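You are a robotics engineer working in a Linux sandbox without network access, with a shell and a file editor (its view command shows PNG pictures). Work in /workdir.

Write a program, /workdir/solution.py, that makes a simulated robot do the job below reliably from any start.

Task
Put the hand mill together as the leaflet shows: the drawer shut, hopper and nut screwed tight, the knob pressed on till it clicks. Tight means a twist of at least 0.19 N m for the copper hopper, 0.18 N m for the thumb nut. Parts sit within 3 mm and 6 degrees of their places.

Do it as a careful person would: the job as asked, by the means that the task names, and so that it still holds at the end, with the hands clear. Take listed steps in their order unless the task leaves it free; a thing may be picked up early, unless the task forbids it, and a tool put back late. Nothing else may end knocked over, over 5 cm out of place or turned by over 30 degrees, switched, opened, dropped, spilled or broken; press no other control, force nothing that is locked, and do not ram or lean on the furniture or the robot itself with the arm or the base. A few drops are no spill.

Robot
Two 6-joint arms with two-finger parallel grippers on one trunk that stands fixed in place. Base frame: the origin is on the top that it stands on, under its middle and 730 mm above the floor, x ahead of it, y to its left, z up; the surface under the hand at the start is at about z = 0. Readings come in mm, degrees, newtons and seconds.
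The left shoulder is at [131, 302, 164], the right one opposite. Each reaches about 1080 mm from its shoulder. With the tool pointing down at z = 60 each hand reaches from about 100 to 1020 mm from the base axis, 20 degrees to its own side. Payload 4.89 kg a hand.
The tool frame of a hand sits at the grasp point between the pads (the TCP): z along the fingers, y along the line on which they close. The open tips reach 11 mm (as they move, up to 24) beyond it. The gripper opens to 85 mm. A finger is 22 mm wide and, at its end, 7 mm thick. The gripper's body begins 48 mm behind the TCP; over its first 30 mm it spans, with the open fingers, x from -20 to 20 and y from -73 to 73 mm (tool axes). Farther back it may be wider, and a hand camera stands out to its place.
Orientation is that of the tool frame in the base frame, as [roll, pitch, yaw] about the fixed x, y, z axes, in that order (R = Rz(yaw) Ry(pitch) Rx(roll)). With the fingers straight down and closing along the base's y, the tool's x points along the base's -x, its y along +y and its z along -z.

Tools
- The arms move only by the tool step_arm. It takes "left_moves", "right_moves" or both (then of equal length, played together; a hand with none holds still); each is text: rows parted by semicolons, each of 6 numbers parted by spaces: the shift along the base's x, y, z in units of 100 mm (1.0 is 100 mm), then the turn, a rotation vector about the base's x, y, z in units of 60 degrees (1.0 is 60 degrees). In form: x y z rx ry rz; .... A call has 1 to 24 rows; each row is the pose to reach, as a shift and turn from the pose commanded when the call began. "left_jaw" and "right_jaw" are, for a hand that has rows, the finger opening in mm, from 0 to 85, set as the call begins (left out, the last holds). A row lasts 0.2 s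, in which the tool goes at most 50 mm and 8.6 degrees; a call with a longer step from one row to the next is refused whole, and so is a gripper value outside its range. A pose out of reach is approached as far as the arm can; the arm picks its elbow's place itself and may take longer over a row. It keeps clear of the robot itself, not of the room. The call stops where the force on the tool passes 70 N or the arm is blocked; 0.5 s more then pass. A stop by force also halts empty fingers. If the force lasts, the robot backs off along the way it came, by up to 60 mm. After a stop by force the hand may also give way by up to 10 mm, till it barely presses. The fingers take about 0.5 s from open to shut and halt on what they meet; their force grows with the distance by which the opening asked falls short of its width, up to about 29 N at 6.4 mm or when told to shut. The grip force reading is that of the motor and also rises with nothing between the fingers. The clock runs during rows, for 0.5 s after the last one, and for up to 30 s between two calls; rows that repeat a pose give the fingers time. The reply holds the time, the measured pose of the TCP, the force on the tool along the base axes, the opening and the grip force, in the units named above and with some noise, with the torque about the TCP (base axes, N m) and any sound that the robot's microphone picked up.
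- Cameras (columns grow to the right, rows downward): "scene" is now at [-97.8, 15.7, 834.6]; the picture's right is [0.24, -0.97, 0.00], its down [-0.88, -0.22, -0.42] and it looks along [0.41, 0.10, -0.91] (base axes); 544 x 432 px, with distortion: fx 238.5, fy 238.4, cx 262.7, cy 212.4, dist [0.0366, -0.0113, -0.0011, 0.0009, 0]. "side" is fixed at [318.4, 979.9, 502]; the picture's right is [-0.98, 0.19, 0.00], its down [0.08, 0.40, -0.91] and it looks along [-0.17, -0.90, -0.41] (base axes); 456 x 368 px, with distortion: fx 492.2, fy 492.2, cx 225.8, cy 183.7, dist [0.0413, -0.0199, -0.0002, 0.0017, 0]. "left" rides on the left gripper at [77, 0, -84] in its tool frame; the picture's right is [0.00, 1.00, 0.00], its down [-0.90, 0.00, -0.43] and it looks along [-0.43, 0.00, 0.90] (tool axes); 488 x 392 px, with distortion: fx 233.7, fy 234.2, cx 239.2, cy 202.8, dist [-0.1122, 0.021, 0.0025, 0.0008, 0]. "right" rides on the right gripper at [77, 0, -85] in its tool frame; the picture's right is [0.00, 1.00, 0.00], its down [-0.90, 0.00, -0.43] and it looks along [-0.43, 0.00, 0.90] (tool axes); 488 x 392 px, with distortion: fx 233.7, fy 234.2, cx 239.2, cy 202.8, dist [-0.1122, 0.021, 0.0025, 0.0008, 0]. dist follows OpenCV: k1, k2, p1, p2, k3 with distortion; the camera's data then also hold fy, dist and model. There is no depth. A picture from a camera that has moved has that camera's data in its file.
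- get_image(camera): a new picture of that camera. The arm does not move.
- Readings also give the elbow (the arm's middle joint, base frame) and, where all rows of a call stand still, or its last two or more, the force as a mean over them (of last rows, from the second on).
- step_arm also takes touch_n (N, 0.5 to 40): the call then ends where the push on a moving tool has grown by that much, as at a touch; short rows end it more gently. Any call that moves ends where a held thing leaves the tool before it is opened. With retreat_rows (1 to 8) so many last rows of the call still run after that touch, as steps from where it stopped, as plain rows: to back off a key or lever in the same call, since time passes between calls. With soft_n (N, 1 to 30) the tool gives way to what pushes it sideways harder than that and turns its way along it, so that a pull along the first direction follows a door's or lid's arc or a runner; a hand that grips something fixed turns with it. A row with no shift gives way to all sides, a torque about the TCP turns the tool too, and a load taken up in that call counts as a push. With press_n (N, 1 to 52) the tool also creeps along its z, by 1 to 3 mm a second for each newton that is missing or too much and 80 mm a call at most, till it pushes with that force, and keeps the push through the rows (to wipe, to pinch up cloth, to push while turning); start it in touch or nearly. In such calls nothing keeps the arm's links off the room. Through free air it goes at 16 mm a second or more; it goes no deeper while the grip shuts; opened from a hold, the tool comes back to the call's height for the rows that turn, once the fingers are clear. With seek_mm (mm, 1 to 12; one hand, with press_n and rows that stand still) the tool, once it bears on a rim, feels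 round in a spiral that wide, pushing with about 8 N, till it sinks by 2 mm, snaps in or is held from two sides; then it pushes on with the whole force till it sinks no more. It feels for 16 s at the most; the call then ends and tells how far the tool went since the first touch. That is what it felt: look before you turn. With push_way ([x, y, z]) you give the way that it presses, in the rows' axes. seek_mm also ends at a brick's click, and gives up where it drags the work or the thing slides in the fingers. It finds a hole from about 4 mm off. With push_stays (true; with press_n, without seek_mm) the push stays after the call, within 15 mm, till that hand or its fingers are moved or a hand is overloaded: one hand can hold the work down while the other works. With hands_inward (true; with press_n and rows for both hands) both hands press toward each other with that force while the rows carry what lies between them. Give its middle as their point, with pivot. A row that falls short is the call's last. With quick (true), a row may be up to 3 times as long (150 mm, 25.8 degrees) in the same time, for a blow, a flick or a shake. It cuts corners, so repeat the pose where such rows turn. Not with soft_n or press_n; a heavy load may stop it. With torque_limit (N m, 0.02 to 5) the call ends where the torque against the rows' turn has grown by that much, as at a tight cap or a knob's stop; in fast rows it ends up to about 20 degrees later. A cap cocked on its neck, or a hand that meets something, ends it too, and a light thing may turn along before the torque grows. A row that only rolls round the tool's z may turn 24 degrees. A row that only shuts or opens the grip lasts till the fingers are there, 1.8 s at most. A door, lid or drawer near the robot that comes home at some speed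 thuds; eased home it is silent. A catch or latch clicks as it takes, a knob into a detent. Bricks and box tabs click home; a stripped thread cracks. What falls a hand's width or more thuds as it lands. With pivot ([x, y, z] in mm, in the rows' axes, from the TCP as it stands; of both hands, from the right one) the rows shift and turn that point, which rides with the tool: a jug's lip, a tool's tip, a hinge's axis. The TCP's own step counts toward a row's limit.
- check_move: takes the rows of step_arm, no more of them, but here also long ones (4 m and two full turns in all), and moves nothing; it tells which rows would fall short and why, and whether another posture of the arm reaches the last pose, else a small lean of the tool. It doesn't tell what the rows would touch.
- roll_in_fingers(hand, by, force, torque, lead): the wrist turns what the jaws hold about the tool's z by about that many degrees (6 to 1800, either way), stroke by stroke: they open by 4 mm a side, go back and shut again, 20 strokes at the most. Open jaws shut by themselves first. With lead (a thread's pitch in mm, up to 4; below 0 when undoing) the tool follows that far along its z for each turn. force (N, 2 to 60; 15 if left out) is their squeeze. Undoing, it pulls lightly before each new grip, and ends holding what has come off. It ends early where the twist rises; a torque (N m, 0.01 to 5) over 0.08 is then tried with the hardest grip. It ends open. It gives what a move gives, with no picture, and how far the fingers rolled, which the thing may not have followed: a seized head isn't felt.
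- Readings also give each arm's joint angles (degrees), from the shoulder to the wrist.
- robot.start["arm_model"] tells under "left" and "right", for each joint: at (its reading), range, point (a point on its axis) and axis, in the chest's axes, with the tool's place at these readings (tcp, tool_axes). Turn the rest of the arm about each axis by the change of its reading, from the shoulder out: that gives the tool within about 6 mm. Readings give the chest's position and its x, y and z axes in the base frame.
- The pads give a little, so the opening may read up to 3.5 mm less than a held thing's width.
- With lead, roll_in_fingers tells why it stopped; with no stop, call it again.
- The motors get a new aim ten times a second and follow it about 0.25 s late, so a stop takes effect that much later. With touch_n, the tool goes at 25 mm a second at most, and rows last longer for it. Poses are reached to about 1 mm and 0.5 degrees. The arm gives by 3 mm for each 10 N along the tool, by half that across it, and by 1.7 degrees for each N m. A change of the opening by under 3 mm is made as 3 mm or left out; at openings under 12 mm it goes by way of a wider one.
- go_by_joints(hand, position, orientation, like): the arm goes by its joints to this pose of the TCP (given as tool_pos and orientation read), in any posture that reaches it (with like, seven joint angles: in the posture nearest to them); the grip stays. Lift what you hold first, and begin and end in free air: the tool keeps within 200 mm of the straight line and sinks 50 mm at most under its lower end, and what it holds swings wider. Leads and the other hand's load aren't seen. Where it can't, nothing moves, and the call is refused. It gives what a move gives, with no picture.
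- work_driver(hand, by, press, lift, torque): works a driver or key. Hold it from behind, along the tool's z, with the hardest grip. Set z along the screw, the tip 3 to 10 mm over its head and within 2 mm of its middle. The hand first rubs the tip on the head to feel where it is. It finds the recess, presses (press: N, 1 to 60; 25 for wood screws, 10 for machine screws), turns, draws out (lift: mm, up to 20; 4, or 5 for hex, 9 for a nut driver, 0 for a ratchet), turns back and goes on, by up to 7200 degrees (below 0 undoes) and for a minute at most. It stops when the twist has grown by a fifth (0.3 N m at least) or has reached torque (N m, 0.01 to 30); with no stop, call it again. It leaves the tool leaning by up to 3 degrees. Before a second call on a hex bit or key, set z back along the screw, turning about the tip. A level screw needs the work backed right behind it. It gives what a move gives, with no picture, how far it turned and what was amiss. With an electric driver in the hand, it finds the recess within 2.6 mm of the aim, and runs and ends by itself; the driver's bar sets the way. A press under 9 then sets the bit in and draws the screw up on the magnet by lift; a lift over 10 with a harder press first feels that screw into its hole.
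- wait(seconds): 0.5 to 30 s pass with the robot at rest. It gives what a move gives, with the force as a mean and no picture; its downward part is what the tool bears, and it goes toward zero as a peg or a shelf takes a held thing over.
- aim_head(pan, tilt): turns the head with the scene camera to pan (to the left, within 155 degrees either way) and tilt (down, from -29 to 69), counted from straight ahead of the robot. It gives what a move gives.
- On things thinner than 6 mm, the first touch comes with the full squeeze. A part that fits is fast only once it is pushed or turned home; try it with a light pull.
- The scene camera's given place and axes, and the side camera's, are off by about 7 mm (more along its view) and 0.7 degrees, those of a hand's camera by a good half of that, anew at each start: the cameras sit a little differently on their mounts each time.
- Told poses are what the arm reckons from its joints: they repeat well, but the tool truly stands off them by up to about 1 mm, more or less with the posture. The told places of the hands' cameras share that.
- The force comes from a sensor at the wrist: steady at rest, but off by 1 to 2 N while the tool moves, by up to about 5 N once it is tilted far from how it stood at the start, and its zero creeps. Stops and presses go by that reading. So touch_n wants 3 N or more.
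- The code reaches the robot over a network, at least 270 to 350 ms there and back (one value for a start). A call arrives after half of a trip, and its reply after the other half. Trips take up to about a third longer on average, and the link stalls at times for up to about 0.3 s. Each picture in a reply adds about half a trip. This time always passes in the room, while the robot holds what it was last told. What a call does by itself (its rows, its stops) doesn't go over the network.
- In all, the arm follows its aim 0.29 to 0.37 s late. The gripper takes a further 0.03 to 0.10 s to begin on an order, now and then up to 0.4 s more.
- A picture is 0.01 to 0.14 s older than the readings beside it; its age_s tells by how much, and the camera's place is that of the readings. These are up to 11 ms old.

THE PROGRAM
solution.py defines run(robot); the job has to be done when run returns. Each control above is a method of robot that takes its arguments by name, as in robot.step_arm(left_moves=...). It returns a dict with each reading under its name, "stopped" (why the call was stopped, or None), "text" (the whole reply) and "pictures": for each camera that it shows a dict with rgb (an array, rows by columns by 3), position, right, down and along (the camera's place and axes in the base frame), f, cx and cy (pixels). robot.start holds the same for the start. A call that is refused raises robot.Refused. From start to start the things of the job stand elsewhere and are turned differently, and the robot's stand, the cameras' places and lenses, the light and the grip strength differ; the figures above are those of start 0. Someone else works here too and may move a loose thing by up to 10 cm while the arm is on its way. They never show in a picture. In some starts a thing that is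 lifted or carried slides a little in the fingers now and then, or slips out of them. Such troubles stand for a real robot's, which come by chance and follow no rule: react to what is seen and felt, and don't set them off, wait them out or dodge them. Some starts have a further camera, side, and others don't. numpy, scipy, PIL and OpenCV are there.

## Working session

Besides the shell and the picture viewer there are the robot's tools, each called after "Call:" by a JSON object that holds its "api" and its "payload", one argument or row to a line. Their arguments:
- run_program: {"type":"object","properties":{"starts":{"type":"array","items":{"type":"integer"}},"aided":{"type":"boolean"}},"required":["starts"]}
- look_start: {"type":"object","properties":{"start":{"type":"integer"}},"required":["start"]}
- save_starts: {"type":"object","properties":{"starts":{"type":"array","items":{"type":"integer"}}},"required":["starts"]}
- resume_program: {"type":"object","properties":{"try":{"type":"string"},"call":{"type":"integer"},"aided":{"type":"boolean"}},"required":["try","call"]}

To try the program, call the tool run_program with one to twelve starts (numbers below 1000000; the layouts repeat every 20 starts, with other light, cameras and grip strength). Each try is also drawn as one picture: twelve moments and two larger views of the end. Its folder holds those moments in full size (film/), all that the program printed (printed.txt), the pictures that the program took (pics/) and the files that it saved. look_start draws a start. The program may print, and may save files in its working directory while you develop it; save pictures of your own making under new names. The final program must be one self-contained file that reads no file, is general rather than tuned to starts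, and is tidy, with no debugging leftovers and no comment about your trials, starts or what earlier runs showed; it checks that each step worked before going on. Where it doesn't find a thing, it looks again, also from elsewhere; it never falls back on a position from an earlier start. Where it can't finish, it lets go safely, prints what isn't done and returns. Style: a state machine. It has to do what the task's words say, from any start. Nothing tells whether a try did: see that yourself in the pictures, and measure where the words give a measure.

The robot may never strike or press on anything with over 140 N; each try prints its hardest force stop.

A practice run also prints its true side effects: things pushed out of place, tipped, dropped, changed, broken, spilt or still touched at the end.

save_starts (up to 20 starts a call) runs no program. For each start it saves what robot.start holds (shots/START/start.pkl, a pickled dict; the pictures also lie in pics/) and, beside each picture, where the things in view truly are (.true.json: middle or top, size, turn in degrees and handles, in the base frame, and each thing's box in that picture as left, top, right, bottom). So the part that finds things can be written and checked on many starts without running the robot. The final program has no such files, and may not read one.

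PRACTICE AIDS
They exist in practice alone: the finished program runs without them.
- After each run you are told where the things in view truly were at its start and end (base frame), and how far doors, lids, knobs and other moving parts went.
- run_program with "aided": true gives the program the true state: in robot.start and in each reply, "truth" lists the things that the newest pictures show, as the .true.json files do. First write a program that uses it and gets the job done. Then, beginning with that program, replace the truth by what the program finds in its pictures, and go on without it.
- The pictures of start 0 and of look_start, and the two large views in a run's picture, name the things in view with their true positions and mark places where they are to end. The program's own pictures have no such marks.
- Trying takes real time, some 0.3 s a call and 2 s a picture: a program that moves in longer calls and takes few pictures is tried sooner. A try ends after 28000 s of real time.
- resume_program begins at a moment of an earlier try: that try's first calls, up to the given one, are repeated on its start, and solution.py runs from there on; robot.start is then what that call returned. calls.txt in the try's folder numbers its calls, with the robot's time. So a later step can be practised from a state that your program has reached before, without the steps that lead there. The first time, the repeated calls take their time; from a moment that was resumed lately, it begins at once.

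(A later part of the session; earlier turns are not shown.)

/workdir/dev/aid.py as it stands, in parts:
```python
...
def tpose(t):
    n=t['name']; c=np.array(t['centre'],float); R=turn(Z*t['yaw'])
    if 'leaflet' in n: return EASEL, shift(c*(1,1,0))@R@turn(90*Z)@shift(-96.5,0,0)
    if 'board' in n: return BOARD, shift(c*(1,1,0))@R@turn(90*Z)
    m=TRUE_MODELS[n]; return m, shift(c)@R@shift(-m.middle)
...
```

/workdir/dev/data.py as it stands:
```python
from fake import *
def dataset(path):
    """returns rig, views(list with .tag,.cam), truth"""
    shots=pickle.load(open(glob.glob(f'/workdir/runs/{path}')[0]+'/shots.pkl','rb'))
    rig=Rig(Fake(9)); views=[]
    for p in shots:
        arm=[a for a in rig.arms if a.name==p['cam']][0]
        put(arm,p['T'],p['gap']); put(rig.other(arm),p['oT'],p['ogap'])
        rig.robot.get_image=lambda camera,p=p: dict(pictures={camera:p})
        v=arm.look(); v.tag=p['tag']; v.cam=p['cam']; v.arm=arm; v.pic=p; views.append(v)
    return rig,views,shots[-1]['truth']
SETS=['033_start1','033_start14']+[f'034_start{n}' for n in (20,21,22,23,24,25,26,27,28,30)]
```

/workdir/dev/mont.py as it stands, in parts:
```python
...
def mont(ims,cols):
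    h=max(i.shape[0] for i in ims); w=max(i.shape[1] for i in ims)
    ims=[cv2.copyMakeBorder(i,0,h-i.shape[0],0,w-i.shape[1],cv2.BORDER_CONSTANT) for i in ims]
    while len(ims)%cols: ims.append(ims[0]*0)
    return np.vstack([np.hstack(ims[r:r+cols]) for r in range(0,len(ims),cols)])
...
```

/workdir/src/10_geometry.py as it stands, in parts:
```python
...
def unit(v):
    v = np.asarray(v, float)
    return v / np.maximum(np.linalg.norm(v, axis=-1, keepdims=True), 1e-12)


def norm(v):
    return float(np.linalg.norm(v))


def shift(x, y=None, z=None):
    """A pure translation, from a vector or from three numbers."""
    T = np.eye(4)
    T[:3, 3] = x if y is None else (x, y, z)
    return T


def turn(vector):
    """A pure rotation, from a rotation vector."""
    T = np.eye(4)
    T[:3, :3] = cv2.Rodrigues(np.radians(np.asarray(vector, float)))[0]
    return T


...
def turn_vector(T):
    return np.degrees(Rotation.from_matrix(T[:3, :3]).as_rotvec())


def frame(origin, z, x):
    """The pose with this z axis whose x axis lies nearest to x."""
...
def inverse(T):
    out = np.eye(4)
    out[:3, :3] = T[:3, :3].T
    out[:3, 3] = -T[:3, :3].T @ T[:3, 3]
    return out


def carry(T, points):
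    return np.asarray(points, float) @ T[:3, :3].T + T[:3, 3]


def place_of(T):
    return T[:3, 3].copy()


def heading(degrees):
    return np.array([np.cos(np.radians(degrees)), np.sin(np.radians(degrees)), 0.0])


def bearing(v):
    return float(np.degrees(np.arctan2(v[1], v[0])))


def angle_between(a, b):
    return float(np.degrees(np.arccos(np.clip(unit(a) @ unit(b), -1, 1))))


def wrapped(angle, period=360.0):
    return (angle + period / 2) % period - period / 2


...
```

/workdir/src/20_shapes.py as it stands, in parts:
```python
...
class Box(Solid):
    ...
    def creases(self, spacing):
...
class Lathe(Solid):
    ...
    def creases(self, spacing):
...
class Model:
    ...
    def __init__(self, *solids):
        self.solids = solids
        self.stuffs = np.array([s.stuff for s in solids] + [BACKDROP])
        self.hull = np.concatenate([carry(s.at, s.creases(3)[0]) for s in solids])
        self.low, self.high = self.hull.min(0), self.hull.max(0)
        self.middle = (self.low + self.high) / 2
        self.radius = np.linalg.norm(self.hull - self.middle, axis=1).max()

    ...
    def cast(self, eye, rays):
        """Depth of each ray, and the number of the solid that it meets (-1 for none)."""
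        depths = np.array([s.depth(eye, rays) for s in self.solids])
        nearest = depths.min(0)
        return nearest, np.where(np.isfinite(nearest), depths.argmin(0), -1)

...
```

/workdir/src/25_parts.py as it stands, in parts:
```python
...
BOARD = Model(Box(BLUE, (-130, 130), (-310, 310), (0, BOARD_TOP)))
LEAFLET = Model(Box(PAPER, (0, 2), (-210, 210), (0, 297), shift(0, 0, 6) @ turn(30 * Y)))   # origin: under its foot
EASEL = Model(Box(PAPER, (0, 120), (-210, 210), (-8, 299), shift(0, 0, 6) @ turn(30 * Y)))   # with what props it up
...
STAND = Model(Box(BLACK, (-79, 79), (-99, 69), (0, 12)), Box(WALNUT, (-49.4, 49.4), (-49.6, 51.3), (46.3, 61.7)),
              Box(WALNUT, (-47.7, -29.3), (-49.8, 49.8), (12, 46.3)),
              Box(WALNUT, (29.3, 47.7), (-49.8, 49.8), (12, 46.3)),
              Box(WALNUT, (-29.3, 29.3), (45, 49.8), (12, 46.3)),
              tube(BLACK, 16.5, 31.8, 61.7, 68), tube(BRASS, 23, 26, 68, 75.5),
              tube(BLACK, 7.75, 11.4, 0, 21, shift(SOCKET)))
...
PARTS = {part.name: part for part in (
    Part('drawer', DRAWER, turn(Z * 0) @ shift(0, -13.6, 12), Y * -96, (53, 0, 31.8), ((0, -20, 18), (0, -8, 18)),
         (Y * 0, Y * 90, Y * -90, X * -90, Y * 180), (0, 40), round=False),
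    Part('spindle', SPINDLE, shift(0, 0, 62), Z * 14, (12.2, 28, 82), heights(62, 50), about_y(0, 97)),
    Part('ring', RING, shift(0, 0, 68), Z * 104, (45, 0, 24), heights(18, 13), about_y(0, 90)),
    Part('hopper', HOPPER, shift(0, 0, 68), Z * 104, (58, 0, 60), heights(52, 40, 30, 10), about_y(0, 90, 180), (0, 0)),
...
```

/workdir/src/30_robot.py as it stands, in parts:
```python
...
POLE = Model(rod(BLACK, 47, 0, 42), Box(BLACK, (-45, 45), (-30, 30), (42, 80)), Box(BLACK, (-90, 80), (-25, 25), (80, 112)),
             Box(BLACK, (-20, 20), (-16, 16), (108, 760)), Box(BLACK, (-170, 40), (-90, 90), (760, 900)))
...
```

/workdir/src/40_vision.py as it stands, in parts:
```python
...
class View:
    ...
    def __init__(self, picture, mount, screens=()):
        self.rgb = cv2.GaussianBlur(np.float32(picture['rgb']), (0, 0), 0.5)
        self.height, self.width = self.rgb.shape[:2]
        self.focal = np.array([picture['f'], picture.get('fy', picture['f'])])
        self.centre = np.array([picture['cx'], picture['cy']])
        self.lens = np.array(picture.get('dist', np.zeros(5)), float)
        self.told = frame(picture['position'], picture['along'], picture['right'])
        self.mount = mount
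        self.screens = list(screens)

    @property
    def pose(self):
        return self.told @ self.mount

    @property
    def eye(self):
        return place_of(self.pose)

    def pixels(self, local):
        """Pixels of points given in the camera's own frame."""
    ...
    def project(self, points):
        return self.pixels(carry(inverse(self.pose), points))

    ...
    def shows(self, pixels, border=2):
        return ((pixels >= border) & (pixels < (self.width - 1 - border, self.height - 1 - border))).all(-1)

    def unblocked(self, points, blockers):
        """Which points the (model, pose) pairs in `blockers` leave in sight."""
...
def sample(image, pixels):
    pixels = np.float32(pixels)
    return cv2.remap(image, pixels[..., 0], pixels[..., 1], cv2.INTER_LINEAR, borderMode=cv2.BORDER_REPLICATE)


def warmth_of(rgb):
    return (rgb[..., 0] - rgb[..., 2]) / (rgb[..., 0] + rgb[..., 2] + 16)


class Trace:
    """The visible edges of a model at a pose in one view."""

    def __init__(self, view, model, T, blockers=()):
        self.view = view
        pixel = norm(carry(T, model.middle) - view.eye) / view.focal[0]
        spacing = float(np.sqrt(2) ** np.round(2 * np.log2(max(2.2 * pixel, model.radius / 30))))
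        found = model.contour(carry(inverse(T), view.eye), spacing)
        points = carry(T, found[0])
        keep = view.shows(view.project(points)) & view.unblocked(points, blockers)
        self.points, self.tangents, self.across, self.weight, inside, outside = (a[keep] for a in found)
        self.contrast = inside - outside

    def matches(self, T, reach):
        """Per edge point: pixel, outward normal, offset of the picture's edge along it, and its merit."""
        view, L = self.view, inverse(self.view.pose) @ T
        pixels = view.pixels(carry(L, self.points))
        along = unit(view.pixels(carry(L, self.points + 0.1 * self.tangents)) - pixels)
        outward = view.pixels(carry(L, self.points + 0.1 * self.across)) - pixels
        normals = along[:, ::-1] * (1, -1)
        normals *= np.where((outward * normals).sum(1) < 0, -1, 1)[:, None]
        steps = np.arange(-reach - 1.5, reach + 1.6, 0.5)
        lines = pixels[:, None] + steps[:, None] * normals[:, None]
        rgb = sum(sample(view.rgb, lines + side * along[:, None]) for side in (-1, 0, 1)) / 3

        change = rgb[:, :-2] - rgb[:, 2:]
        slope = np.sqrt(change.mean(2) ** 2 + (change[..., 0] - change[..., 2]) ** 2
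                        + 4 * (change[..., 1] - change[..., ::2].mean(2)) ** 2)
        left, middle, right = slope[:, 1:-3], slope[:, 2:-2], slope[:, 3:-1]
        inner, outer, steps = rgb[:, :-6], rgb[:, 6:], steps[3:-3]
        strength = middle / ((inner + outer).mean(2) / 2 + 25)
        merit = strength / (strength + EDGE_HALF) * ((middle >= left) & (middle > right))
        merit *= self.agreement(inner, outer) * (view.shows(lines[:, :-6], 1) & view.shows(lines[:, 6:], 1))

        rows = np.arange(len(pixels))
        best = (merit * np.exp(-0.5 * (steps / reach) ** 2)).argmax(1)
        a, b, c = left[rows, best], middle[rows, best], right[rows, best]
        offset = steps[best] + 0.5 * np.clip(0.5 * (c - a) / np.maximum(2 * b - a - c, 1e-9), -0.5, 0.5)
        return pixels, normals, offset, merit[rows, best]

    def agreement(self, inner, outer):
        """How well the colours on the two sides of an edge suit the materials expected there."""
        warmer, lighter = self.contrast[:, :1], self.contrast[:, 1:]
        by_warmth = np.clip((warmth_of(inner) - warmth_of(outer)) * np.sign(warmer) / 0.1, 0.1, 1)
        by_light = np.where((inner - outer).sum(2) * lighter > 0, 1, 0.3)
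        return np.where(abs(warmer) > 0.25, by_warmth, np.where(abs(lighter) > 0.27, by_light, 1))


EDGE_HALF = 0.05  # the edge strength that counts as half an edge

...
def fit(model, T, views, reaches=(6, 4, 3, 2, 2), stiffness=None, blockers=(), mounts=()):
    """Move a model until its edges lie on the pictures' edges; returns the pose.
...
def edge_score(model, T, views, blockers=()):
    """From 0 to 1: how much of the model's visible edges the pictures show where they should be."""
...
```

```bash
cd /workdir && cat > src/15_stuff.py <<'EOF'
# Materials, as (warmth, lightness, hue). Warmth is (red - blue) / (red + blue); hue tells where green lies between them.
BRASS, COPPER, RED = (0.64, 0.5, 0.68), (0.57, 0.3, 0.32), (0.54, 0.3, 0.08)
WALNUT, BEECH, BRISTLE = (0.42, 0.3, 0.37), (0.38, 0.5, 0.53), (0.2, 0.12, 0.4)
BLACK, CERAMIC, STEEL = (0.0, 0.08, 0.5), (0.03, 0.8, 0.5), (0.02, 0.45, 0.5)
PAPER, BLUE, BACKDROP = (0.02, 0.85, 0.5), (-0.08, 0.55, 0.3), (-0.02, 0.5, 0.5)
EOF
python3 - <<'EOF'
s=open('src/40_vision.py').read()
s=s.replace('''        warmer, lighter = self.contrast[:, :1], self.contrast[:, 1:]
''','''        warmer, lighter = self.contrast[:, :1], self.contrast[:, 1:2]
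''')
s=s.replace('''class Trace:''','''def likeness(rgb, stuff):
    """From 0 to 1: how well colours suit a material."""
    warmth, yellowness = warmth_of(rgb), (rgb[..., 1] - rgb[..., 2]) / (rgb[..., 0] + rgb[..., 2] + 16)
    return np.exp(-0.5 * (((warmth - stuff[..., 0]) / 0.17) ** 2 + ((yellowness - warmth * stuff[..., 2]) / 0.05) ** 2))


def steepness(change):
    """The size of a change of colour, with more weight on hue than on light."""
    return np.sqrt(change.mean(-1) ** 2 + (change[..., 0] - change[..., 2]) ** 2
                   + 4 * (change[..., 1] - change[..., ::2].mean(-1)) ** 2)


class Trace:''')
s=s.replace('''        change = rgb[:, :-2] - rgb[:, 2:]
        slope = np.sqrt(change.mean(2) ** 2 + (change[..., 0] - change[..., 2]) ** 2
                        + 4 * (change[..., 1] - change[..., ::2].mean(2)) ** 2)
''','''        slope = steepness(rgb[:, :-2] - rgb[:, 2:])
''')
old=s[s.index("    def matches(self, T, reach):"):s.index("        steps = np.arange(-reach - 1.5")]
new='''    def image(self, T):
        """Per edge point: its pixel, and the directions along the edge and out of it."""
        view, L = self.view, inverse(self.view.pose) @ T
        pixels = view.pixels(carry(L, self.points))
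        along = unit(view.pixels(carry(L, self.points + 0.1 * self.tangents)) - pixels)
        outward = view.pixels(carry(L, self.points + 0.1 * self.across)) - pixels
        normals = along[:, ::-1] * (1, -1)
        return pixels, along, normals * np.where((outward * normals).sum(1) < 0, -1, 1)[:, None]

    def matches(self, T, reach):
        """Per edge point: pixel, outward normal, offset of the picture's edge along it, and its merit."""
        view = self.view
        pixels, along, normals = self.image(T)
'''
s=s.replace(old,new)
s=s.replace('''    def __init__(self, view, model, T, blockers=()):
        self.view = view
        pixel = norm(carry(T, model.middle) - view.eye) / view.focal[0]
        spacing = float(np.sqrt(2) ** np.round(2 * np.log2(max(2.2 * pixel, model.radius / 30))))
''','''    def __init__(self, view, model, T, blockers=(), fineness=30):
        self.view = view
        pixel = norm(carry(T, model.middle) - view.eye) / view.focal[0]
        spacing = float(np.sqrt(2) ** np.round(2 * np.log2(max(2.2 * pixel, model.radius / fineness))))
''')
s+='''

def colour_score(model, T, views, blockers=()):
    """From 0 to 1: how much of the model's visible surface shows the colour of its material."""
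    found = []
    for view in views:
        eye = carry(inverse(T), view.eye)
        across = frame(model.middle, model.middle - eye, X)
        grid = np.linspace(-model.radius, model.radius, 24)
        rays = unit(carry(across, [(x, y, 0) for x in grid for y in grid]) - eye)
        depths, solids = model.cast(eye, rays)
        met = solids >= 0
        points = carry(T, eye + rays[met] * depths[met, None])
        pixels = view.project(points)
        seen = view.shows(pixels) & view.unblocked(points, blockers)
        if seen.any():
            found.append(likeness(sample(view.rgb, pixels[None, seen])[0], model.stuffs[solids[met][seen]]))
    return float(np.concatenate(found).mean()) if found else 0.0
'''
open('src/40_vision.py','w').write(s)
EOF
cat > src/45_search.py <<'EOF'
# ======================================================================================
# Search: finding things of which nothing is known but their shape and colour.
# ======================================================================================

UPRIGHT = np.diag([1e-3, 1e-3, 1e3, 1e3, 1e3, 1e-3])   # a stiffness that lets a thing slide and turn on the table


def best_views(views, place, radius, blockers, count):
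    """The views that show a ball best: near, unblocked, and from different sides."""
    points = place + radius * 0.7 * np.array([0 * Z, 0.3 * Z] + [heading(a) for a in range(0, 360, 45)])
    worth = np.array([(v.shows(v.project(points)) & v.unblocked(points, blockers)).mean() ** 3
                      / norm(place - v.eye) for v in views])
    ways, chosen = unit([place - v.eye for v in views]), []
    while len(chosen) < count and worth.max() > 5e-5:
        chosen.append(worth.argmax())
        worth *= np.minimum(np.linalg.norm(ways - ways[chosen[-1]], axis=1) / 0.6, 1)
    return [views[k] for k in chosen]


def sweep(model, T, shifts, views, grain):
    """For each of many shifts of a pose, roughly how well the model's edges suit the pictures."""
    got, total, middle = 0.0, 10.0, carry(T, model.middle)
    for view in views:
        trace = Trace(view, model, T, fineness=8)
        if len(trace.points) > 3:
            width = max(grain * view.focal[0] / norm(middle - view.eye), 1.5)
            normals = trace.image(T)[2][:, None] * width * 0.8
            pixels = view.project(carry(T, trace.points)[:, None] + shifts)
            inner, outer = (sample(view.blurred(round(width)), pixels + side * normals) for side in (-1, 1))
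            strength = steepness(inner - outer) / ((inner + outer).mean(2) / 2 + 25)
            merit = strength / (strength + 0.25) * trace.agreement(inner, outer) * view.shows(pixels)
            got += trace.weight @ (merit * (0.3 + likeness(inner, trace.inside[:, None])))
            total += trace.weight.sum()
    return got / total + np.zeros(len(shifts))


class Ground:
    """A grid over the table with the heights of what loose things can rest on."""

    STEP = 4.0

    def __init__(self, low, high, supports):
        self.low = np.array(low, float)
        self.cells = np.stack(np.meshgrid(*(np.arange(a, b, self.STEP) for a, b in zip(low, high)), [0.0],
                                          indexing='ij'), -1)[:, :, 0]
        eye, points = Z * 1e6, self.cells.reshape(-1, 3)
        for model, T in supports:
            depths = model.cast(carry(inverse(T), eye), unit(points * (1, 1, 0) - eye) @ T[:3, :3])[0]
            points[:, 2] = np.maximum(points[:, 2], eye[2] + depths * unit(points - eye)[:, 2])

    def level(self, points):
        i, j = np.moveaxis(np.rint((points[..., :2] - self.low) / self.STEP).astype(int), -1, 0)
        return self.cells[np.clip(i, 0, self.cells.shape[0] - 1), np.clip(j, 0, self.cells.shape[1] - 1), 2]

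    def dropped(self, model, T, shifts):
        """The level shifts of a pose, each with the height at which the model meets the ground."""
        points = carry(T, model.hull[::len(model.hull) // 90 + 1]) + shifts[:, None]
        return shifts + Z * (self.level(points) - points[..., 2]).max(1)[:, None]


@dataclass
class Sighting:
    pose: np.ndarray
    score: float


def judged(model, T, views, blockers=()):
    return Sighting(T, edge_score(model, T, views, blockers) * min(colour_score(model, T, views, blockers) / 0.6, 1))


def scan(model, turns, place, reach, views, ground, blockers=(), stiffness=None, keep=4):
    """The best pose of a model within `reach` of a place, starting from the given turns."""
    grain = max(3.0, model.radius / 12)
    steps = np.arange(-(reach // grain), reach // grain + 1) * grain
    shifts = np.array([(x, y, 0) for x in steps for y in steps if np.hypot(x, y) <= reach])
    rough = []
    for R in turns:
        T = shift(place) @ R @ shift(-model.middle)
        lowered = ground.dropped(model, T, shifts)
        usual = Z * np.median(lowered[:, 2])
        scores = sweep(model, shift(usual) @ T, lowered - usual, views, grain)
        rough.append(Sighting(shift(lowered[scores.argmax()]) @ T, scores.max()))
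    rough.sort(key=lambda sighting: -sighting.score)
    first = round(np.clip(grain * views[0].focal[0] / norm(place - views[0].eye) * 1.2, 4, 14))
    reaches = (first, (first + 3) // 2, 2, 2)
    return max((judged(model, fit(model, s.pose, views, reaches, stiffness, blockers), views, blockers)
                for s in rough[:keep]), key=lambda sighting: sighting.score)


def turns_of(model, rests, round_shape):
    """Turns near enough to every way in which a model can lie."""
    count = round(min(model.radius, 36))
    return [turn(Z * yaw) @ turn(rest) for rest in rests
            for yaw in ([0] if round_shape and norm(rest) % 180 == 0 else np.arange(count) * 360 / count)]


class Search:
    """Tells where on the ground the pictures show something of a given material that is not known yet."""

    def __init__(self, views, ground, known):
        self.shape, self.points = ground.cells.shape[:2], ground.cells.reshape(-1, 3) + 10 * Z
        self.looks, self.weights = [], np.full(len(self.points), 0.3)
        for view in views:
            pixels = view.project(self.points)
            seen = view.shows(pixels, 5) & (self.points[:, 2] < 100)
            seen[seen] = view.unblocked(self.points[seen], known)
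            seen = np.flatnonzero(ndimage.binary_erosion(seen.reshape(self.shape), iterations=2))
            weight = (330 / np.linalg.norm(self.points[seen] - view.eye, axis=1)) ** 2
            self.weights[seen] += weight
            self.looks.append((view, seen, tuple(np.rint(pixels[seen, ::-1].T).astype(int)), weight))

    def spots(self, model, count):
        evidence = np.zeros(len(self.points))
        for view, seen, pixels, weight in self.looks:
            alike = cv2.GaussianBlur(likeness(view.rgb, np.float32(model.main_stuff)), (0, 0), 3)
            evidence[seen] += weight * np.sqrt(view.cornerness[pixels] * alike[pixels])
        evidence = ndimage.gaussian_filter((evidence / self.weights).reshape(self.shape), model.radius / 16).ravel()
        found = []
        while len(found) < count and evidence.max() > 0.02:
            found.append((self.points[evidence.argmax()], evidence.max()))
            evidence[np.linalg.norm((self.points - found[-1][0])[:, :2], axis=1) < model.radius + 10] = 0
        return found
EOF
python3 - <<'EOF'
s=open('/workdir/src/40_vision.py').read()
s=s.replace('''        self.screens = list(screens)
''','''        self.screens = list(screens)
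        self.blurred = functools.cache(lambda width: cv2.GaussianBlur(self.rgb, (0, 0), width * 0.4))

    @functools.cached_property
    def cornerness(self):
        """Per pixel, how strongly edges of different directions meet nearby."""
        image = self.blurred(2)
        dx, dy = (np.gradient(image, axis=k) / (self.blurred(8).mean(2, keepdims=True) + 25) for k in (0, 1))
        a, b, c = (cv2.GaussianBlur(product.mean(2), (0, 0), 4) for product in (dx * dx, dx * dy, dy * dy))
        return np.sqrt(np.maximum(a + c - np.hypot(a - c, 2 * b), 0))
''')
s=s.replace('''        self.points, self.tangents, self.across, self.weight, inside, outside = (a[keep] for a in found)
        self.contrast = inside - outside
''','''        self.points, self.tangents, self.across, self.weight, self.inside, outside = (a[keep] for a in found)
        self.contrast = self.inside - outside
''')
open('/workdir/src/40_vision.py','w').write(s)
s=open('/workdir/src/20_shapes.py').read()
s=s.replace('''        self.hull = np.concatenate([carry(s.at, s.creases(3)[0]) for s in solids])
''','''        creases = [carry(s.at, s.creases(3)[0]) for s in solids]
        self.main_stuff = max(zip(map(len, creases), (s.stuff for s in solids)))[1]
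        self.hull = np.concatenate(creases)
''')
open('/workdir/src/20_shapes.py','w').write(s)
EOF
cd dev && cat > t15.py <<'EOF'
from data import *
def err(m,T,t):
    c=carry(T,m.middle); return 'd=%s yaw %.1f tilt %.1f'%(c-t['centre'],wrapped(bearing(T[:3,0])-t['yaw'],90),angle_between(T[:3,2],Z))
store={}
for s in sys.argv[1:] or SETS:
    rig,views,truth=dataset(s); t0=time.time()
    look=[v for v in views if v.tag=='lookout']
    table=Ground((-120,-600),(700,700),[])
    b=scan(BOARD,[turn(Z*a) for a in (-10,0,10)],np.array((300,0,0.)),260,look,table,stiffness=UPRIGHT,keep=2)
    tb=np.array(truth['lunch jar leaflet']['centre'])-(277,220,133)
    print(s,'board',place_of(b.pose)-tb,'%.1f'%bearing(b.pose[:3,0]),'%.2f'%b.score,'t%.1f'%(time.time()-t0))
    ground=Ground((-120,-600),(700,700),[(BOARD,b.pose)])
    st=scan(STAND,turns_of(STAND,[0*Z],False),place_of(b.pose),130,look,ground,stiffness=UPRIGHT)
    print('   stand',err(STAND,st.pose,truth['hand mill stand']),'%.0f'%wrapped(bearing(st.pose[:3,0])-truth['hand mill stand']['yaw']),'%.2f'%st.score,'t%.1f'%(time.time()-t0))
    for side,n in ((1,'lunch jar leaflet'),(-1,'hand mill leaflet')):
        l=scan(LEAFLET,[turn(Z*a) for a in (-6,0,6)],carry(b.pose,(250,250*side,0)),110,look,table,stiffness=UPRIGHT,keep=3)
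        T=tpose(truth[n])[1]
        print('   leaflet',place_of(l.pose)-place_of(T),'%.1f'%(bearing(l.pose[:3,0])-bearing(T[:3,0])),'%.2f'%l.score,'t%.1f'%(time.time()-t0))
EOF
python3 t15.py
```

```text
033_start1 board [-2.03 -5.73 -0.  ] -0.2 0.41 t0.1
   stand d=[-2.81 -7.92 -0.25] yaw -0.2 tilt 0.0 -0 0.41 t2.2
   leaflet [-1.03  2.42 -5.  ] -0.4 0.62 t2.3
   leaflet [-2.74  3.03 -5.  ] 0.0 0.47 t2.4
033_start14 board [-4.34  0.55 -0.  ] -0.4 0.38 t0.1
   stand d=[ 2.56  5.76 -0.25] yaw -0.1 tilt 0.0 -0 0.35 t2.2
   leaflet [96.97 56.82 -5.  ] 1.8 0.24 t2.3
   leaflet [-1.98  5.08 -5.  ] 0.2 0.44 t2.5
034_start20 board [-4.56  2.12 -0.  ] -0.5 0.37 t0.1
   stand d=[-2.07  4.11 -0.25] yaw 0.7 tilt 0.0 1 0.45 t2.2
   leaflet [-2.43 -1.14 -5.  ] 1.2 0.53 t2.4
   leaflet [-2.65 -2.01 -5.  ] -0.0 0.57 t2.5
034_start21 board [-0.72 -4.17  0.  ] -0.1 0.45 t0.1
   stand d=[ 1.42 -1.8  -0.25] yaw -0.4 tilt 0.0 -0 0.43 t2.3
   leaflet [ 1.08 -1.91 -5.  ] -1.0 0.44 t2.4
   leaflet [-1.24 -2.24 -5.  ] 0.4 0.43 t2.5
034_start22 board [-2.5   3.15  0.  ] -0.1 0.43 t0.1
   stand d=[-1.23  0.59 -0.25] yaw -0.8 tilt 0.0 -1 0.47 t2.0
   leaflet [58.27 79.22 -5.  ] 0.7 0.20 t2.1
   leaflet [-2.66  0.33 -5.  ] -0.3 0.48 t2.3
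034_start23 board [-4.93  1.84 -0.  ] 0.1 0.52 t0.1
   stand d=[-2.08  2.13 -0.25] yaw -0.4 tilt 0.0 -0 0.45 t2.1
   leaflet [-4.39  0.29 -5.  ] 0.0 0.51 t2.3
   leaflet [-2.98 -2.74 -5.  ] 0.1 0.46 t2.4
034_start24 board [-11.13   7.62   0.  ] -0.3 0.44 t0.1
   stand d=[-1.79 -6.65 -0.25] yaw -0.3 tilt 0.0 -0 0.41 t2.2
   leaflet [115.75  28.31  -5.  ] 5.2 0.20 t2.3
   leaflet [ 1.7  -1.58 -5.  ] 0.1 0.51 t2.4
034_start25 board [-3.51 -1.74 -0.  ] -0.5 0.38 t0.1
   stand d=[-6.65 -0.07 -0.25] yaw 0.5 tilt 0.0 0 0.40 t2.1
   leaflet [-4.13 -0.31 -5.  ] -2.0 0.29 t2.2
   leaflet [-2.41 -5.91 -5.  ] 0.4 0.42 t2.4
034_start26 board [-0.12 -6.24  0.  ] -0.2 0.31 t0.1
   stand d=[-1.51  2.46 -0.25] yaw -0.2 tilt 0.0 -0 0.35 t2.1
   leaflet [ 4.37 -4.12 -5.  ] 0.7 0.46 t2.2
   leaflet [-1.42 -8.12 -5.  ] -0.3 0.42 t2.4
034_start27 board [4.35 0.81 0.  ] -0.5 0.41 t0.1
   stand d=[ 7.71  3.09 -0.25] yaw 0.5 tilt 0.0 0 0.39 t2.1
   leaflet [104.89  58.88  -5.  ] -2.3 0.29 t2.2
   leaflet [ 7.17  3.04 -5.  ] -1.2 0.38 t2.4
034_start28 board [-8.76 11.34 -0.  ] -1.4 0.57 t0.1
   stand d=[-3.22  3.9  -0.25] yaw 0.1 tilt 0.0 0 0.51 t2.1
   leaflet [-3.37  5.03 -5.  ] 0.1 0.50 t2.2
   leaflet [-0.58  3.04 -5.  ] 0.7 0.51 t2.4
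034_start30 board [107.23   0.99   0.  ] 2.9 0.25 t0.1
   stand d=[-3.21 -0.41 -0.25] yaw -0.3 tilt 0.0 -0 0.60 t2.1
   leaflet [ -2.29 107.17  -5.  ] -0.0 0.38 t2.2
   leaflet [-0.81 -0.83 -5.  ] 0.7 0.47 t2.3
```

```bash
cd /workdir && python3 - <<'EOF'
s=open('src/40_vision.py').read()
s=s.replace('''        self.points, self.tangents, self.across, self.weight, self.inside, outside = (a[keep] for a in found)
        self.contrast = self.inside - outside
''','''        self.points, self.tangents, self.across, self.weight, self.inside, self.outside = (a[keep] for a in found)
''')
old=s[s.index("        warmer, lighter = self.contrast"):s.index("EDGE_HALF = ")]
new='''        warmer, lighter = (self.inside - self.outside).T[:2, :, None]
        plain = abs(warmer) > 0.05 + 0.4 * np.maximum(self.inside, self.outside)[:, :1]
        by_warmth = (warmth_of(inner) - warmth_of(outer)) * np.sign(warmer) / (0.03 + 0.15 * abs(warmer))
        by_light = np.where((inner - outer).sum(2) * lighter > 0, 1, 0.3)
        return np.where(plain, np.clip(by_warmth, 0.1, 1), np.where(abs(lighter) > 0.27, by_light, 1))


'''
s=s.replace(old,new)
open('src/40_vision.py','w').write(s)
s=open('src/15_stuff.py').read().replace("(-0.02, 0.5, 0.5)","(0.02, 0.5, 0.5)")
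open('src/15_stuff.py','w').write(s)
s=open('src/45_search.py').read().replace("grain = max(3.0, model.radius / 12)","grain = np.clip(model.radius / 12, 3, 11)")
open('src/45_search.py','w').write(s)
s=open('src/25_parts.py').read().replace("(0, 297), shift(0, 0, 6) @ turn(30 * Y)))   # origin","(0, 297), shift(0, 0, 6) @ turn(30 * Y)))   # origin")
open('src/25_parts.py','w').write(s)
EOF
cd dev && cat > t15.py <<'EOF'
from data import *
def err(m,T,t):
    c=carry(T,m.middle); return 'd=%s yaw %.1f tilt %.1f'%(c-t['centre'],wrapped(bearing(T[:3,0])-t['yaw'],360),angle_between(T[:3,2],Z))
store={}
for s in sys.argv[1:] or SETS:
    rig,views,truth=dataset(s); t0=time.time()
    look=[v for v in views if v.tag=='lookout']
    table=Ground((-120,-600),(700,700),[])
    b=scan(BOARD,[turn(Z*a) for a in range(-12,13,3)],np.array((300,0,0.)),260,look,table,stiffness=UPRIGHT,keep=2)
    tb=np.array(truth['lunch jar leaflet']['centre'])-(277,220,133)
    print(s,'board',place_of(b.pose)-tb,'%.1f'%bearing(b.pose[:3,0]),'%.2f'%b.score,'t%.1f'%(time.time()-t0))
    ground=Ground((-120,-600),(700,700),[(BOARD,b.pose)])
    st=scan(STAND,turns_of(STAND,[0*Z],False),place_of(b.pose),130,look,ground,stiffness=UPRIGHT)
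    mounts=[a.mount for a in rig.arms]
    cal=[v for v in views if v.tag!='lookout' and len(Trace(v,STAND,st.pose).points)>60]
    T=st.pose
    for arm in rig.arms:
        vs=[v for v in cal if v.arm is arm]
        T=fit(STAND,st.pose,vs,(12,10,8,6,4,3,2,2,2),np.diag([1e-3,1e-3,1,30,30,1e-3]),mounts=[arm.mount])
        print('   stand',arm.name,len(vs),err(STAND,T,truth['hand mill stand']),'%.2f'%judged(STAND,T,vs).score,'min %.2f'%min(judged(STAND,T,[v]).score for v in vs),place_of(arm.mount),turn_vector(arm.mount),'t%.1f'%(time.time()-t0))
    B=fit(BOARD,b.pose,views,(8,5,3,2),UPRIGHT)
    print('   board',place_of(B)-tb,'%.2f'%judged(BOARD,B,views).score)
    table.cells[...,2]=6; Ls=[]
    for side,n in ((1,'lunch jar leaflet'),(-1,'hand mill leaflet')):
        p=carry(B,(250,240*side,0)); vs=best_views(views,p+60*Z-50*X,150,[],5)
        l=scan(LEAFLET,[turn(Z*a) for a in range(-9,10,3)],p,90,vs,table,stiffness=UPRIGHT,keep=3)
        TL=tpose(truth[n])[1]; Ls.append(l.pose)
        print('   leaflet',place_of(l.pose)-place_of(TL),'%.1f'%(bearing(l.pose[:3,0])-bearing(TL[:3,0])),'%.2f'%l.score,'t%.1f'%(time.time()-t0))
    store[s]=dict(mounts=mounts,stand=T,board=B,leaflets=Ls)
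pickle.dump(store,open('store.pkl','wb'))
EOF
python3 t15.py
```

```text
033_start1 board [-2.01  3.17 -0.  ] -0.1 0.38 t0.4
   stand left 9 d=[ 1.    0.59 -0.11] yaw 0.0 tilt 0.1 0.63 min 0.48 [-2.38 -0.58 -2.56] [-0.22  0.02 -0.48] t3.9
   stand right 9 d=[-0.92 -1.22 -0.27] yaw 0.0 tilt 0.1 0.59 min 0.48 [ 5.72 -0.43 -1.17] [-0.35  0.02 -0.18] t5.2
   board [-0.38 -0.11 -0.01] 0.44
   leaflet [-0.13  0.15  1.  ] 0.2 0.59 t6.0
   leaflet [-1.75 -1.01  0.99] 0.0 0.64 t6.3
033_start14 board [-4.77  0.53  0.  ] -0.5 0.33 t0.4
   stand left 9 d=[-0.36  1.18  0.04] yaw 0.1 tilt 0.1 0.68 min 0.57 [ 2.85 -0.13 -5.16] [-0.   -0.28  0.03] t3.9
   stand right 9 d=[ 1.66  0.98 -0.3 ] yaw -0.1 tilt 0.1 0.64 min 0.46 [ 0.23  1.09 12.91] [-0.2  -0.1  -0.27] t5.2
   board [ 0.09  0.5  -0.01] 0.45
   leaflet [-1.45  1.12  1.  ] 0.2 0.57 t5.9
   leaflet [ 1.07 -0.08  1.  ] 0.3 0.57 t6.4
034_start20 board [-8.02  1.86 -0.  ] -0.8 0.38 t0.4
   stand left 8 d=[ 1.22 -0.52 -0.23] yaw 0.5 tilt 0.2 0.61 min 0.54 [-4.03  3.9  -4.59] [-0.16  0.08  0.05] t3.8
   stand right 7 d=[-0.46 -0.75 -0.7 ] yaw 0.5 tilt 0.1 0.67 min 0.60 [-2.09 -0.55 -4.25] [-0.38  0.34 -0.11] t4.8
   board [-3.86  1.66 -0.01] 0.41
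   leaflet [-1.42 -0.88  1.  ] 0.0 0.53 t5.5
   leaflet [-1.77 -0.51  1.  ] 0.0 0.58 t5.9
034_start21 board [-0.72 -4.26  0.  ] -0.1 0.41 t0.4
   stand left 8 d=[ 0.19 -0.34 -0.46] yaw 0.1 tilt 0.1 0.67 min 0.59 [ 0.47 -4.04 -2.15] [-0.17  0.31 -0.14] t3.6
   stand right 8 d=[-1.41 -0.24  0.09] yaw -0.0 tilt 0.0 0.64 min 0.55 [-3.47  1.3  -3.14] [-0.13  0.14 -0.09] t4.8
   board [-1.11 -0.53 -0.02] 0.42
   leaflet [-1.91 -0.81  1.  ] 0.0 0.61 t5.4
   leaflet [-2.13  0.17  1.  ] -0.1 0.66 t5.8
034_start22 board [-2.45  3.17  0.  ] -0.1 0.39 t0.4
   stand left 8 d=[-0.67 -0.12 -0.46] yaw 0.1 tilt 0.0 0.57 min 0.50 [3.78 0.61 0.18] [ 0.12 -0.35  0.03] t3.9
   stand right 8 d=[-1.67  1.23 -0.28] yaw 0.0 tilt 0.1 0.65 min 0.53 [ 0.95  2.17 -1.13] [-0.03 -0.03 -0.24] t5.1
   board [-1.28  2.68 -0.01] 0.37
   leaflet [-3.2   0.76  1.  ] -0.1 0.56 t5.8
   leaflet [-2.69  1.41  1.  ] 0.1 0.68 t6.2
034_start23 board [-4.79  1.78 -0.  ] 0.1 0.44 t0.4
   stand left 8 d=[-0.11  0.33 -0.11] yaw 0.0 tilt 0.1 0.62 min 0.55 [ 3.07  0.17 -7.81] [-0.49 -0.12  0.07] t3.6
   stand right 7 d=[ 0.88 -0.54  0.06] yaw 0.0 tilt 0.2 0.60 min 0.49 [ 1.47 -0.72  4.17] [-0.51 -0.16 -0.21] t4.6
   board [ 0.12  0.23 -0.01] 0.40
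   leaflet [-1.97 -1.11  1.  ] 0.2 0.55 t5.3
   leaflet [-0.49 -0.63  0.99] -0.0 0.59 t5.7
034_start24 board [-11.     7.64   0.  ] -0.3 0.39 t0.3
   stand left 8 d=[ 0.44  0.07 -0.27] yaw -0.3 tilt 0.1 0.61 min 0.54 [2.23 0.13 6.27] [-0.24  0.19  0.05] t3.4
   stand right 8 d=[ 1.09 -0.85 -0.09] yaw -0.4 tilt 0.1 0.67 min 0.60 [ 1.43 -0.12 -1.94] [-0.21 -0.25 -0.13] t4.5
   board [-5.72  6.6  -0.01] 0.39
   leaflet [-0.2  -0.25  1.  ] 0.2 0.54 t5.2
   leaflet [ 1.03 -0.89  1.  ] 0.0 0.59 t5.6
034_start25 board [-7.06 -1.59 -0.  ] 0.3 0.36 t0.3
   stand left 8 d=[ 1.03  0.17 -0.02] yaw -0.0 tilt 0.1 0.64 min 0.59 [10.25 -1.67  1.99] [-0.27 -0.15  0.1 ] t3.6
   stand right 8 d=[-0.45 -0.42 -0.2 ] yaw 0.0 tilt 0.1 0.66 min 0.57 [-2.99 -0.35  5.01] [-0.43  0.33  0.44] t4.8
   board [-0.48  0.12 -0.01] 0.41
   leaflet [-0.95 -0.4   1.  ] 0.2 0.53 t5.5
   leaflet [-0.96  0.13  1.  ] -0.1 0.61 t5.9
034_start26 board [-0.25 -6.16 -0.  ] -0.3 0.29 t0.4
   stand left 8 d=[ 0.23  0.44 -0.14] yaw 0.0 tilt 0.0 0.65 min 0.55 [-1.64  1.58 -1.32] [ 0.09  0.05 -0.34] t3.7
   stand right 8 d=[ 0.95 -0.71 -0.15] yaw -0.0 tilt 0.0 0.55 min 0.44 [ 2.67 -2.17  3.69] [-0.    0.34 -0.18] t4.8
   board [ 1.15 -0.49 -0.01] 0.42
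   leaflet [-1.25 -1.92  1.  ] 0.1 0.59 t5.5
   leaflet [-0.62 -0.44  0.99] -0.0 0.59 t5.9
034_start27 board [4.51 1.34 0.  ] -0.5 0.34 t0.4
   stand left 8 d=[ 1.07  0.81 -0.1 ] yaw -0.0 tilt 0.0 0.66 min 0.60 [-1.08 -2.06 -6.9 ] [-0.04 -0.04  0.5 ] t3.6
   stand right 8 d=[ 0.17 -0.79 -0.17] yaw -0.2 tilt 0.1 0.54 min 0.46 [ 1.45 -0.93 -2.6 ] [-0.56  0.39 -0.29] t4.7
   board [-0.26  3.43 -0.01] 0.42
   leaflet [ 0.25 -0.88  1.  ] 0.6 0.45 t5.5
   leaflet [-0.48  1.16  1.  ] -0.7 0.55 t5.9
034_start28 board [-8.76 11.34 -0.  ] -1.4 0.53 t0.4
   stand left 8 d=[-0.52  1.11 -0.17] yaw -0.2 tilt 0.1 0.62 min 0.55 [-0.92  1.04 -4.28] [-0.4   0.15  0.16] t3.7
   stand right 8 d=[ 1.49  1.05 -0.42] yaw -0.2 tilt 0.1 0.65 min 0.51 [-1.48 -0.87  5.1 ] [-0.39  0.06  0.35] t4.8
   board [-3.48 10.7  -0.01] 0.41
   leaflet [-1.25 -0.12  1.  ] 0.2 0.56 t5.6
   leaflet [0.96 1.38 1.  ] -0.1 0.55 t6.0
034_start30 board [-3.47 -1.16 -0.  ] 0.1 0.48 t0.4
   stand left 8 d=[ 0.65 -0.47  0.16] yaw -0.5 tilt 0.1 0.58 min 0.49 [-2.19  3.88 -1.  ] [-0.1   0.27  0.11] t3.7
   stand right 8 d=[-0.79  0.7  -0.12] yaw -0.5 tilt 0.1 0.66 min 0.59 [2.43 1.05 4.17] [-0.01 -0.02  0.1 ] t4.8
   board [ 0.83  1.48 -0.01] 0.33
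   leaflet [-1.95  0.52  1.  ] -0.1 0.61 t5.6
   leaflet [-1.75  1.01  1.  ] -0.1 0.65 t6.0
```

```bash
cd /workdir/dev && cat > t16.py <<'EOF'
from data import *
store=pickle.load(open('store.pkl','rb'))
NAMES={'drawer':'spice drawer','spindle':'cone spindle','ring':'grinding ring','hopper':'copper hopper','lid':'hopper lid','collar':'setting collar','crank':'mill crank','nut':'thumb nut','knob':'crank knob','brush':'mill brush'}
def bbox_mid(m,T): return carry(T,m.middle)
def setup(s):
    rig,views,truth=dataset(s); st=store[s]
    for a,m in zip(rig.arms,st['mounts']): a.mount[:]=m
    known=[(STAND,st['stand'])]+[(EASEL,T) for T in st['leaflets']]+[(POLE,np.eye(4))]
    c=place_of(st['board'])
    ground=Ground(c[:2]-(400,560),c[:2]+(260,560),[(BOARD,st['board']),(STAND,st['stand'])]+[(LEAFLET,T) for T in st['leaflets']])
    return rig,views,truth,known,ground
if __name__=='__main__':
  for s in sys.argv[1:] or SETS:
    rig,views,truth,known,ground=setup(s); t0=time.time()
    S=Search(views,ground,known); print(s,'t%.1f'%(time.time()-t0))
    row=[]
    for n,part in PARTS.items():
        sp=S.spots(part.model,8); c=np.array(truth[NAMES[n]]['centre'])
        d=[norm((p-c)[:2]) for p,e in sp]; k=int(np.argmin(d))
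        row.append('%s #%d d%.0f e%.2f/%.2f'%(n,k,d[k],sp[k][1],sp[k+1 if k==0 and len(sp)>1 else 0][1]))
    print('   ',' | '.join(row),'t%.1f'%(time.time()-t0))
EOF
python3 t16.py
```

```text
033_start1 t1.5
    drawer #0 d25 e0.15/0.14 | spindle #3 d48 e0.17/0.22 | ring #1 d17 e0.25/0.25 | hopper #1 d26 e0.14/0.19 | lid #0 d8 e0.24/0.20 | collar #1 d5 e0.20/0.21 | crank #1 d33 e0.08/0.13 | nut #0 d2 e0.21/0.20 | knob #0 d8 e0.22/0.20 | brush #7 d83 e0.17/0.23 t2.5
033_start14 t1.4
    drawer #0 d34 e0.15/0.13 | spindle #1 d50 e0.20/0.21 | ring #1 d15 e0.25/0.26 | hopper #2 d24 e0.13/0.18 | lid #0 d4 e0.24/0.21 | collar #1 d2 e0.21/0.22 | crank #1 d33 e0.11/0.15 | nut #0 d3 e0.22/0.21 | knob #6 d8 e0.18/0.21 | brush #7 d216 e0.16/0.24 t2.4
034_start20 t1.4
    drawer #0 d22 e0.15/0.15 | spindle #7 d32 e0.16/0.19 | ring #4 d12 e0.21/0.25 | hopper #1 d26 e0.13/0.16 | lid #0 d6 e0.26/0.17 | collar #1 d2 e0.18/0.20 | crank #0 d31 e0.15/0.11 | nut #0 d2 e0.21/0.18 | knob #1 d6 e0.20/0.23 | brush #6 d86 e0.16/0.20 t2.4
034_start21 t1.5
    drawer #0 d26 e0.15/0.14 | spindle #4 d45 e0.17/0.23 | ring #0 d16 e0.27/0.26 | hopper #1 d24 e0.14/0.19 | lid #0 d5 e0.23/0.19 | collar #1 d4 e0.21/0.21 | crank #1 d33 e0.09/0.14 | nut #0 d3 e0.21/0.21 | knob #0 d7 e0.23/0.20 | brush #7 d88 e0.17/0.23 t2.6
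034_start22 t1.5
    drawer #1 d31 e0.15/0.16 | spindle #4 d54 e0.17/0.21 | ring #1 d12 e0.24/0.25 | hopper #1 d20 e0.14/0.16 | lid #0 d11 e0.19/0.18 | collar #0 d3 e0.25/0.22 | crank #1 d33 e0.09/0.14 | nut #1 d4 e0.22/0.25 | knob #0 d5 e0.23/0.20 | brush #6 d189 e0.18/0.22 t2.6
034_start23 t1.4
    drawer #0 d25 e0.16/0.13 | spindle #6 d3 e0.15/0.22 | ring #0 d17 e0.25/0.24 | hopper #1 d25 e0.14/0.18 | lid #0 d7 e0.24/0.17 | collar #1 d1 e0.22/0.23 | crank #1 d35 e0.08/0.14 | nut #0 d1 e0.23/0.22 | knob #2 d7 e0.19/0.23 | brush #6 d61 e0.16/0.21 t2.5
034_start24 t1.5
    drawer #0 d25 e0.15/0.14 | spindle #0 d145 e0.21/0.18 | ring #2 d16 e0.24/0.25 | hopper #1 d22 e0.13/0.19 | lid #0 d4 e0.24/0.19 | collar #0 d2 e0.28/0.23 | crank #0 d34 e0.16/0.13 | nut #1 d2 e0.23/0.28 | knob #0 d14 e0.23/0.20 | brush #6 d84 e0.17/0.22 t2.6
034_start25 t1.4
    drawer #0 d21 e0.15/0.14 | spindle #3 d40 e0.17/0.21 | ring #2 d10 e0.24/0.26 | hopper #1 d22 e0.13/0.17 | lid #0 d4 e0.25/0.18 | collar #0 d6 e0.20/0.19 | crank #0 d32 e0.13/0.08 | nut #1 d7 e0.20/0.20 | knob #7 d6 e0.16/0.21 | brush #2 d144 e0.17/0.23 t2.5
034_start26 t1.5
    drawer #0 d24 e0.15/0.13 | spindle #0 d144 e0.21/0.17 | ring #0 d12 e0.25/0.23 | hopper #1 d25 e0.13/0.19 | lid #0 d6 e0.24/0.18 | collar #0 d3 e0.25/0.21 | crank #1 d36 e0.08/0.13 | nut #1 d5 e0.21/0.26 | knob #1 d4 e0.22/0.22 | brush #7 d197 e0.15/0.20 t2.5
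034_start27 t1.4
    drawer #0 d31 e0.17/0.12 | spindle #2 d22 e0.18/0.22 | ring #0 d14 e0.26/0.24 | hopper #1 d26 e0.14/0.19 | lid #0 d4 e0.25/0.18 | collar #1 d4 e0.18/0.20 | crank #1 d35 e0.08/0.14 | nut #0 d3 e0.20/0.18 | knob #2 d3 e0.20/0.23 | brush #7 d215 e0.16/0.22 t2.4
034_start28 t1.5
    drawer #0 d21 e0.16/0.14 | spindle #0 d72 e0.22/0.19 | ring #1 d11 e0.25/0.26 | hopper #1 d13 e0.13/0.17 | lid #0 d5 e0.25/0.19 | collar #1 d4 e0.19/0.22 | crank #1 d32 e0.10/0.17 | nut #0 d5 e0.22/0.19 | knob #1 d138 e0.20/0.21 | brush #7 d5 e0.15/0.23 t2.5
034_start30 t1.3
    drawer #0 d27 e0.16/0.15 | spindle #0 d116 e0.20/0.20 | ring #3 d11 e0.24/0.27 | hopper #1 d20 e0.13/0.16 | lid #0 d3 e0.24/0.18 | collar #1 d1 e0.19/0.20 | crank #1 d34 e0.08/0.14 | nut #0 d2 e0.20/0.19 | knob #0 d13 e0.21/0.20 | brush #2 d184 e0.18/0.23 t2.3
```

```bash
cd /workdir/dev && cat > t17.py <<'EOF'
from t16 import *
ims=[]
for s in ['033_start14','034_start24','034_start26','034_start28']:
    rig,views,truth,known,ground=setup(s)
    S=Search(views,ground,known)
    ev=np.zeros(len(S.points))
    for view,seen,px,w in S.looks: ev[seen]+=w*np.sqrt(view.cornerness[px])
    ev=(ev/S.weights).reshape(S.shape)**2
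    im=cv2.applyColorMap(np.uint8(np.clip(ev*2000,0,255)),cv2.COLORMAP_JET); im=cv2.resize(im,None,fx=3,fy=3)
    for n,t in truth.items():
        c=(np.array(t['centre'][:2])-ground.low)/4*3; cv2.putText(im,n.split()[-1][:5],(int(c[1]),int(c[0])),0,0.4,(255,255,255),1); cv2.circle(im,(int(c[1]),int(c[0])),2,(255,255,255),-1)
    ims.append(im)
cv2.imwrite('../pics/a.png',mont(ims,2))
EOF
python3 t17.py
```

```text
(no output)
```

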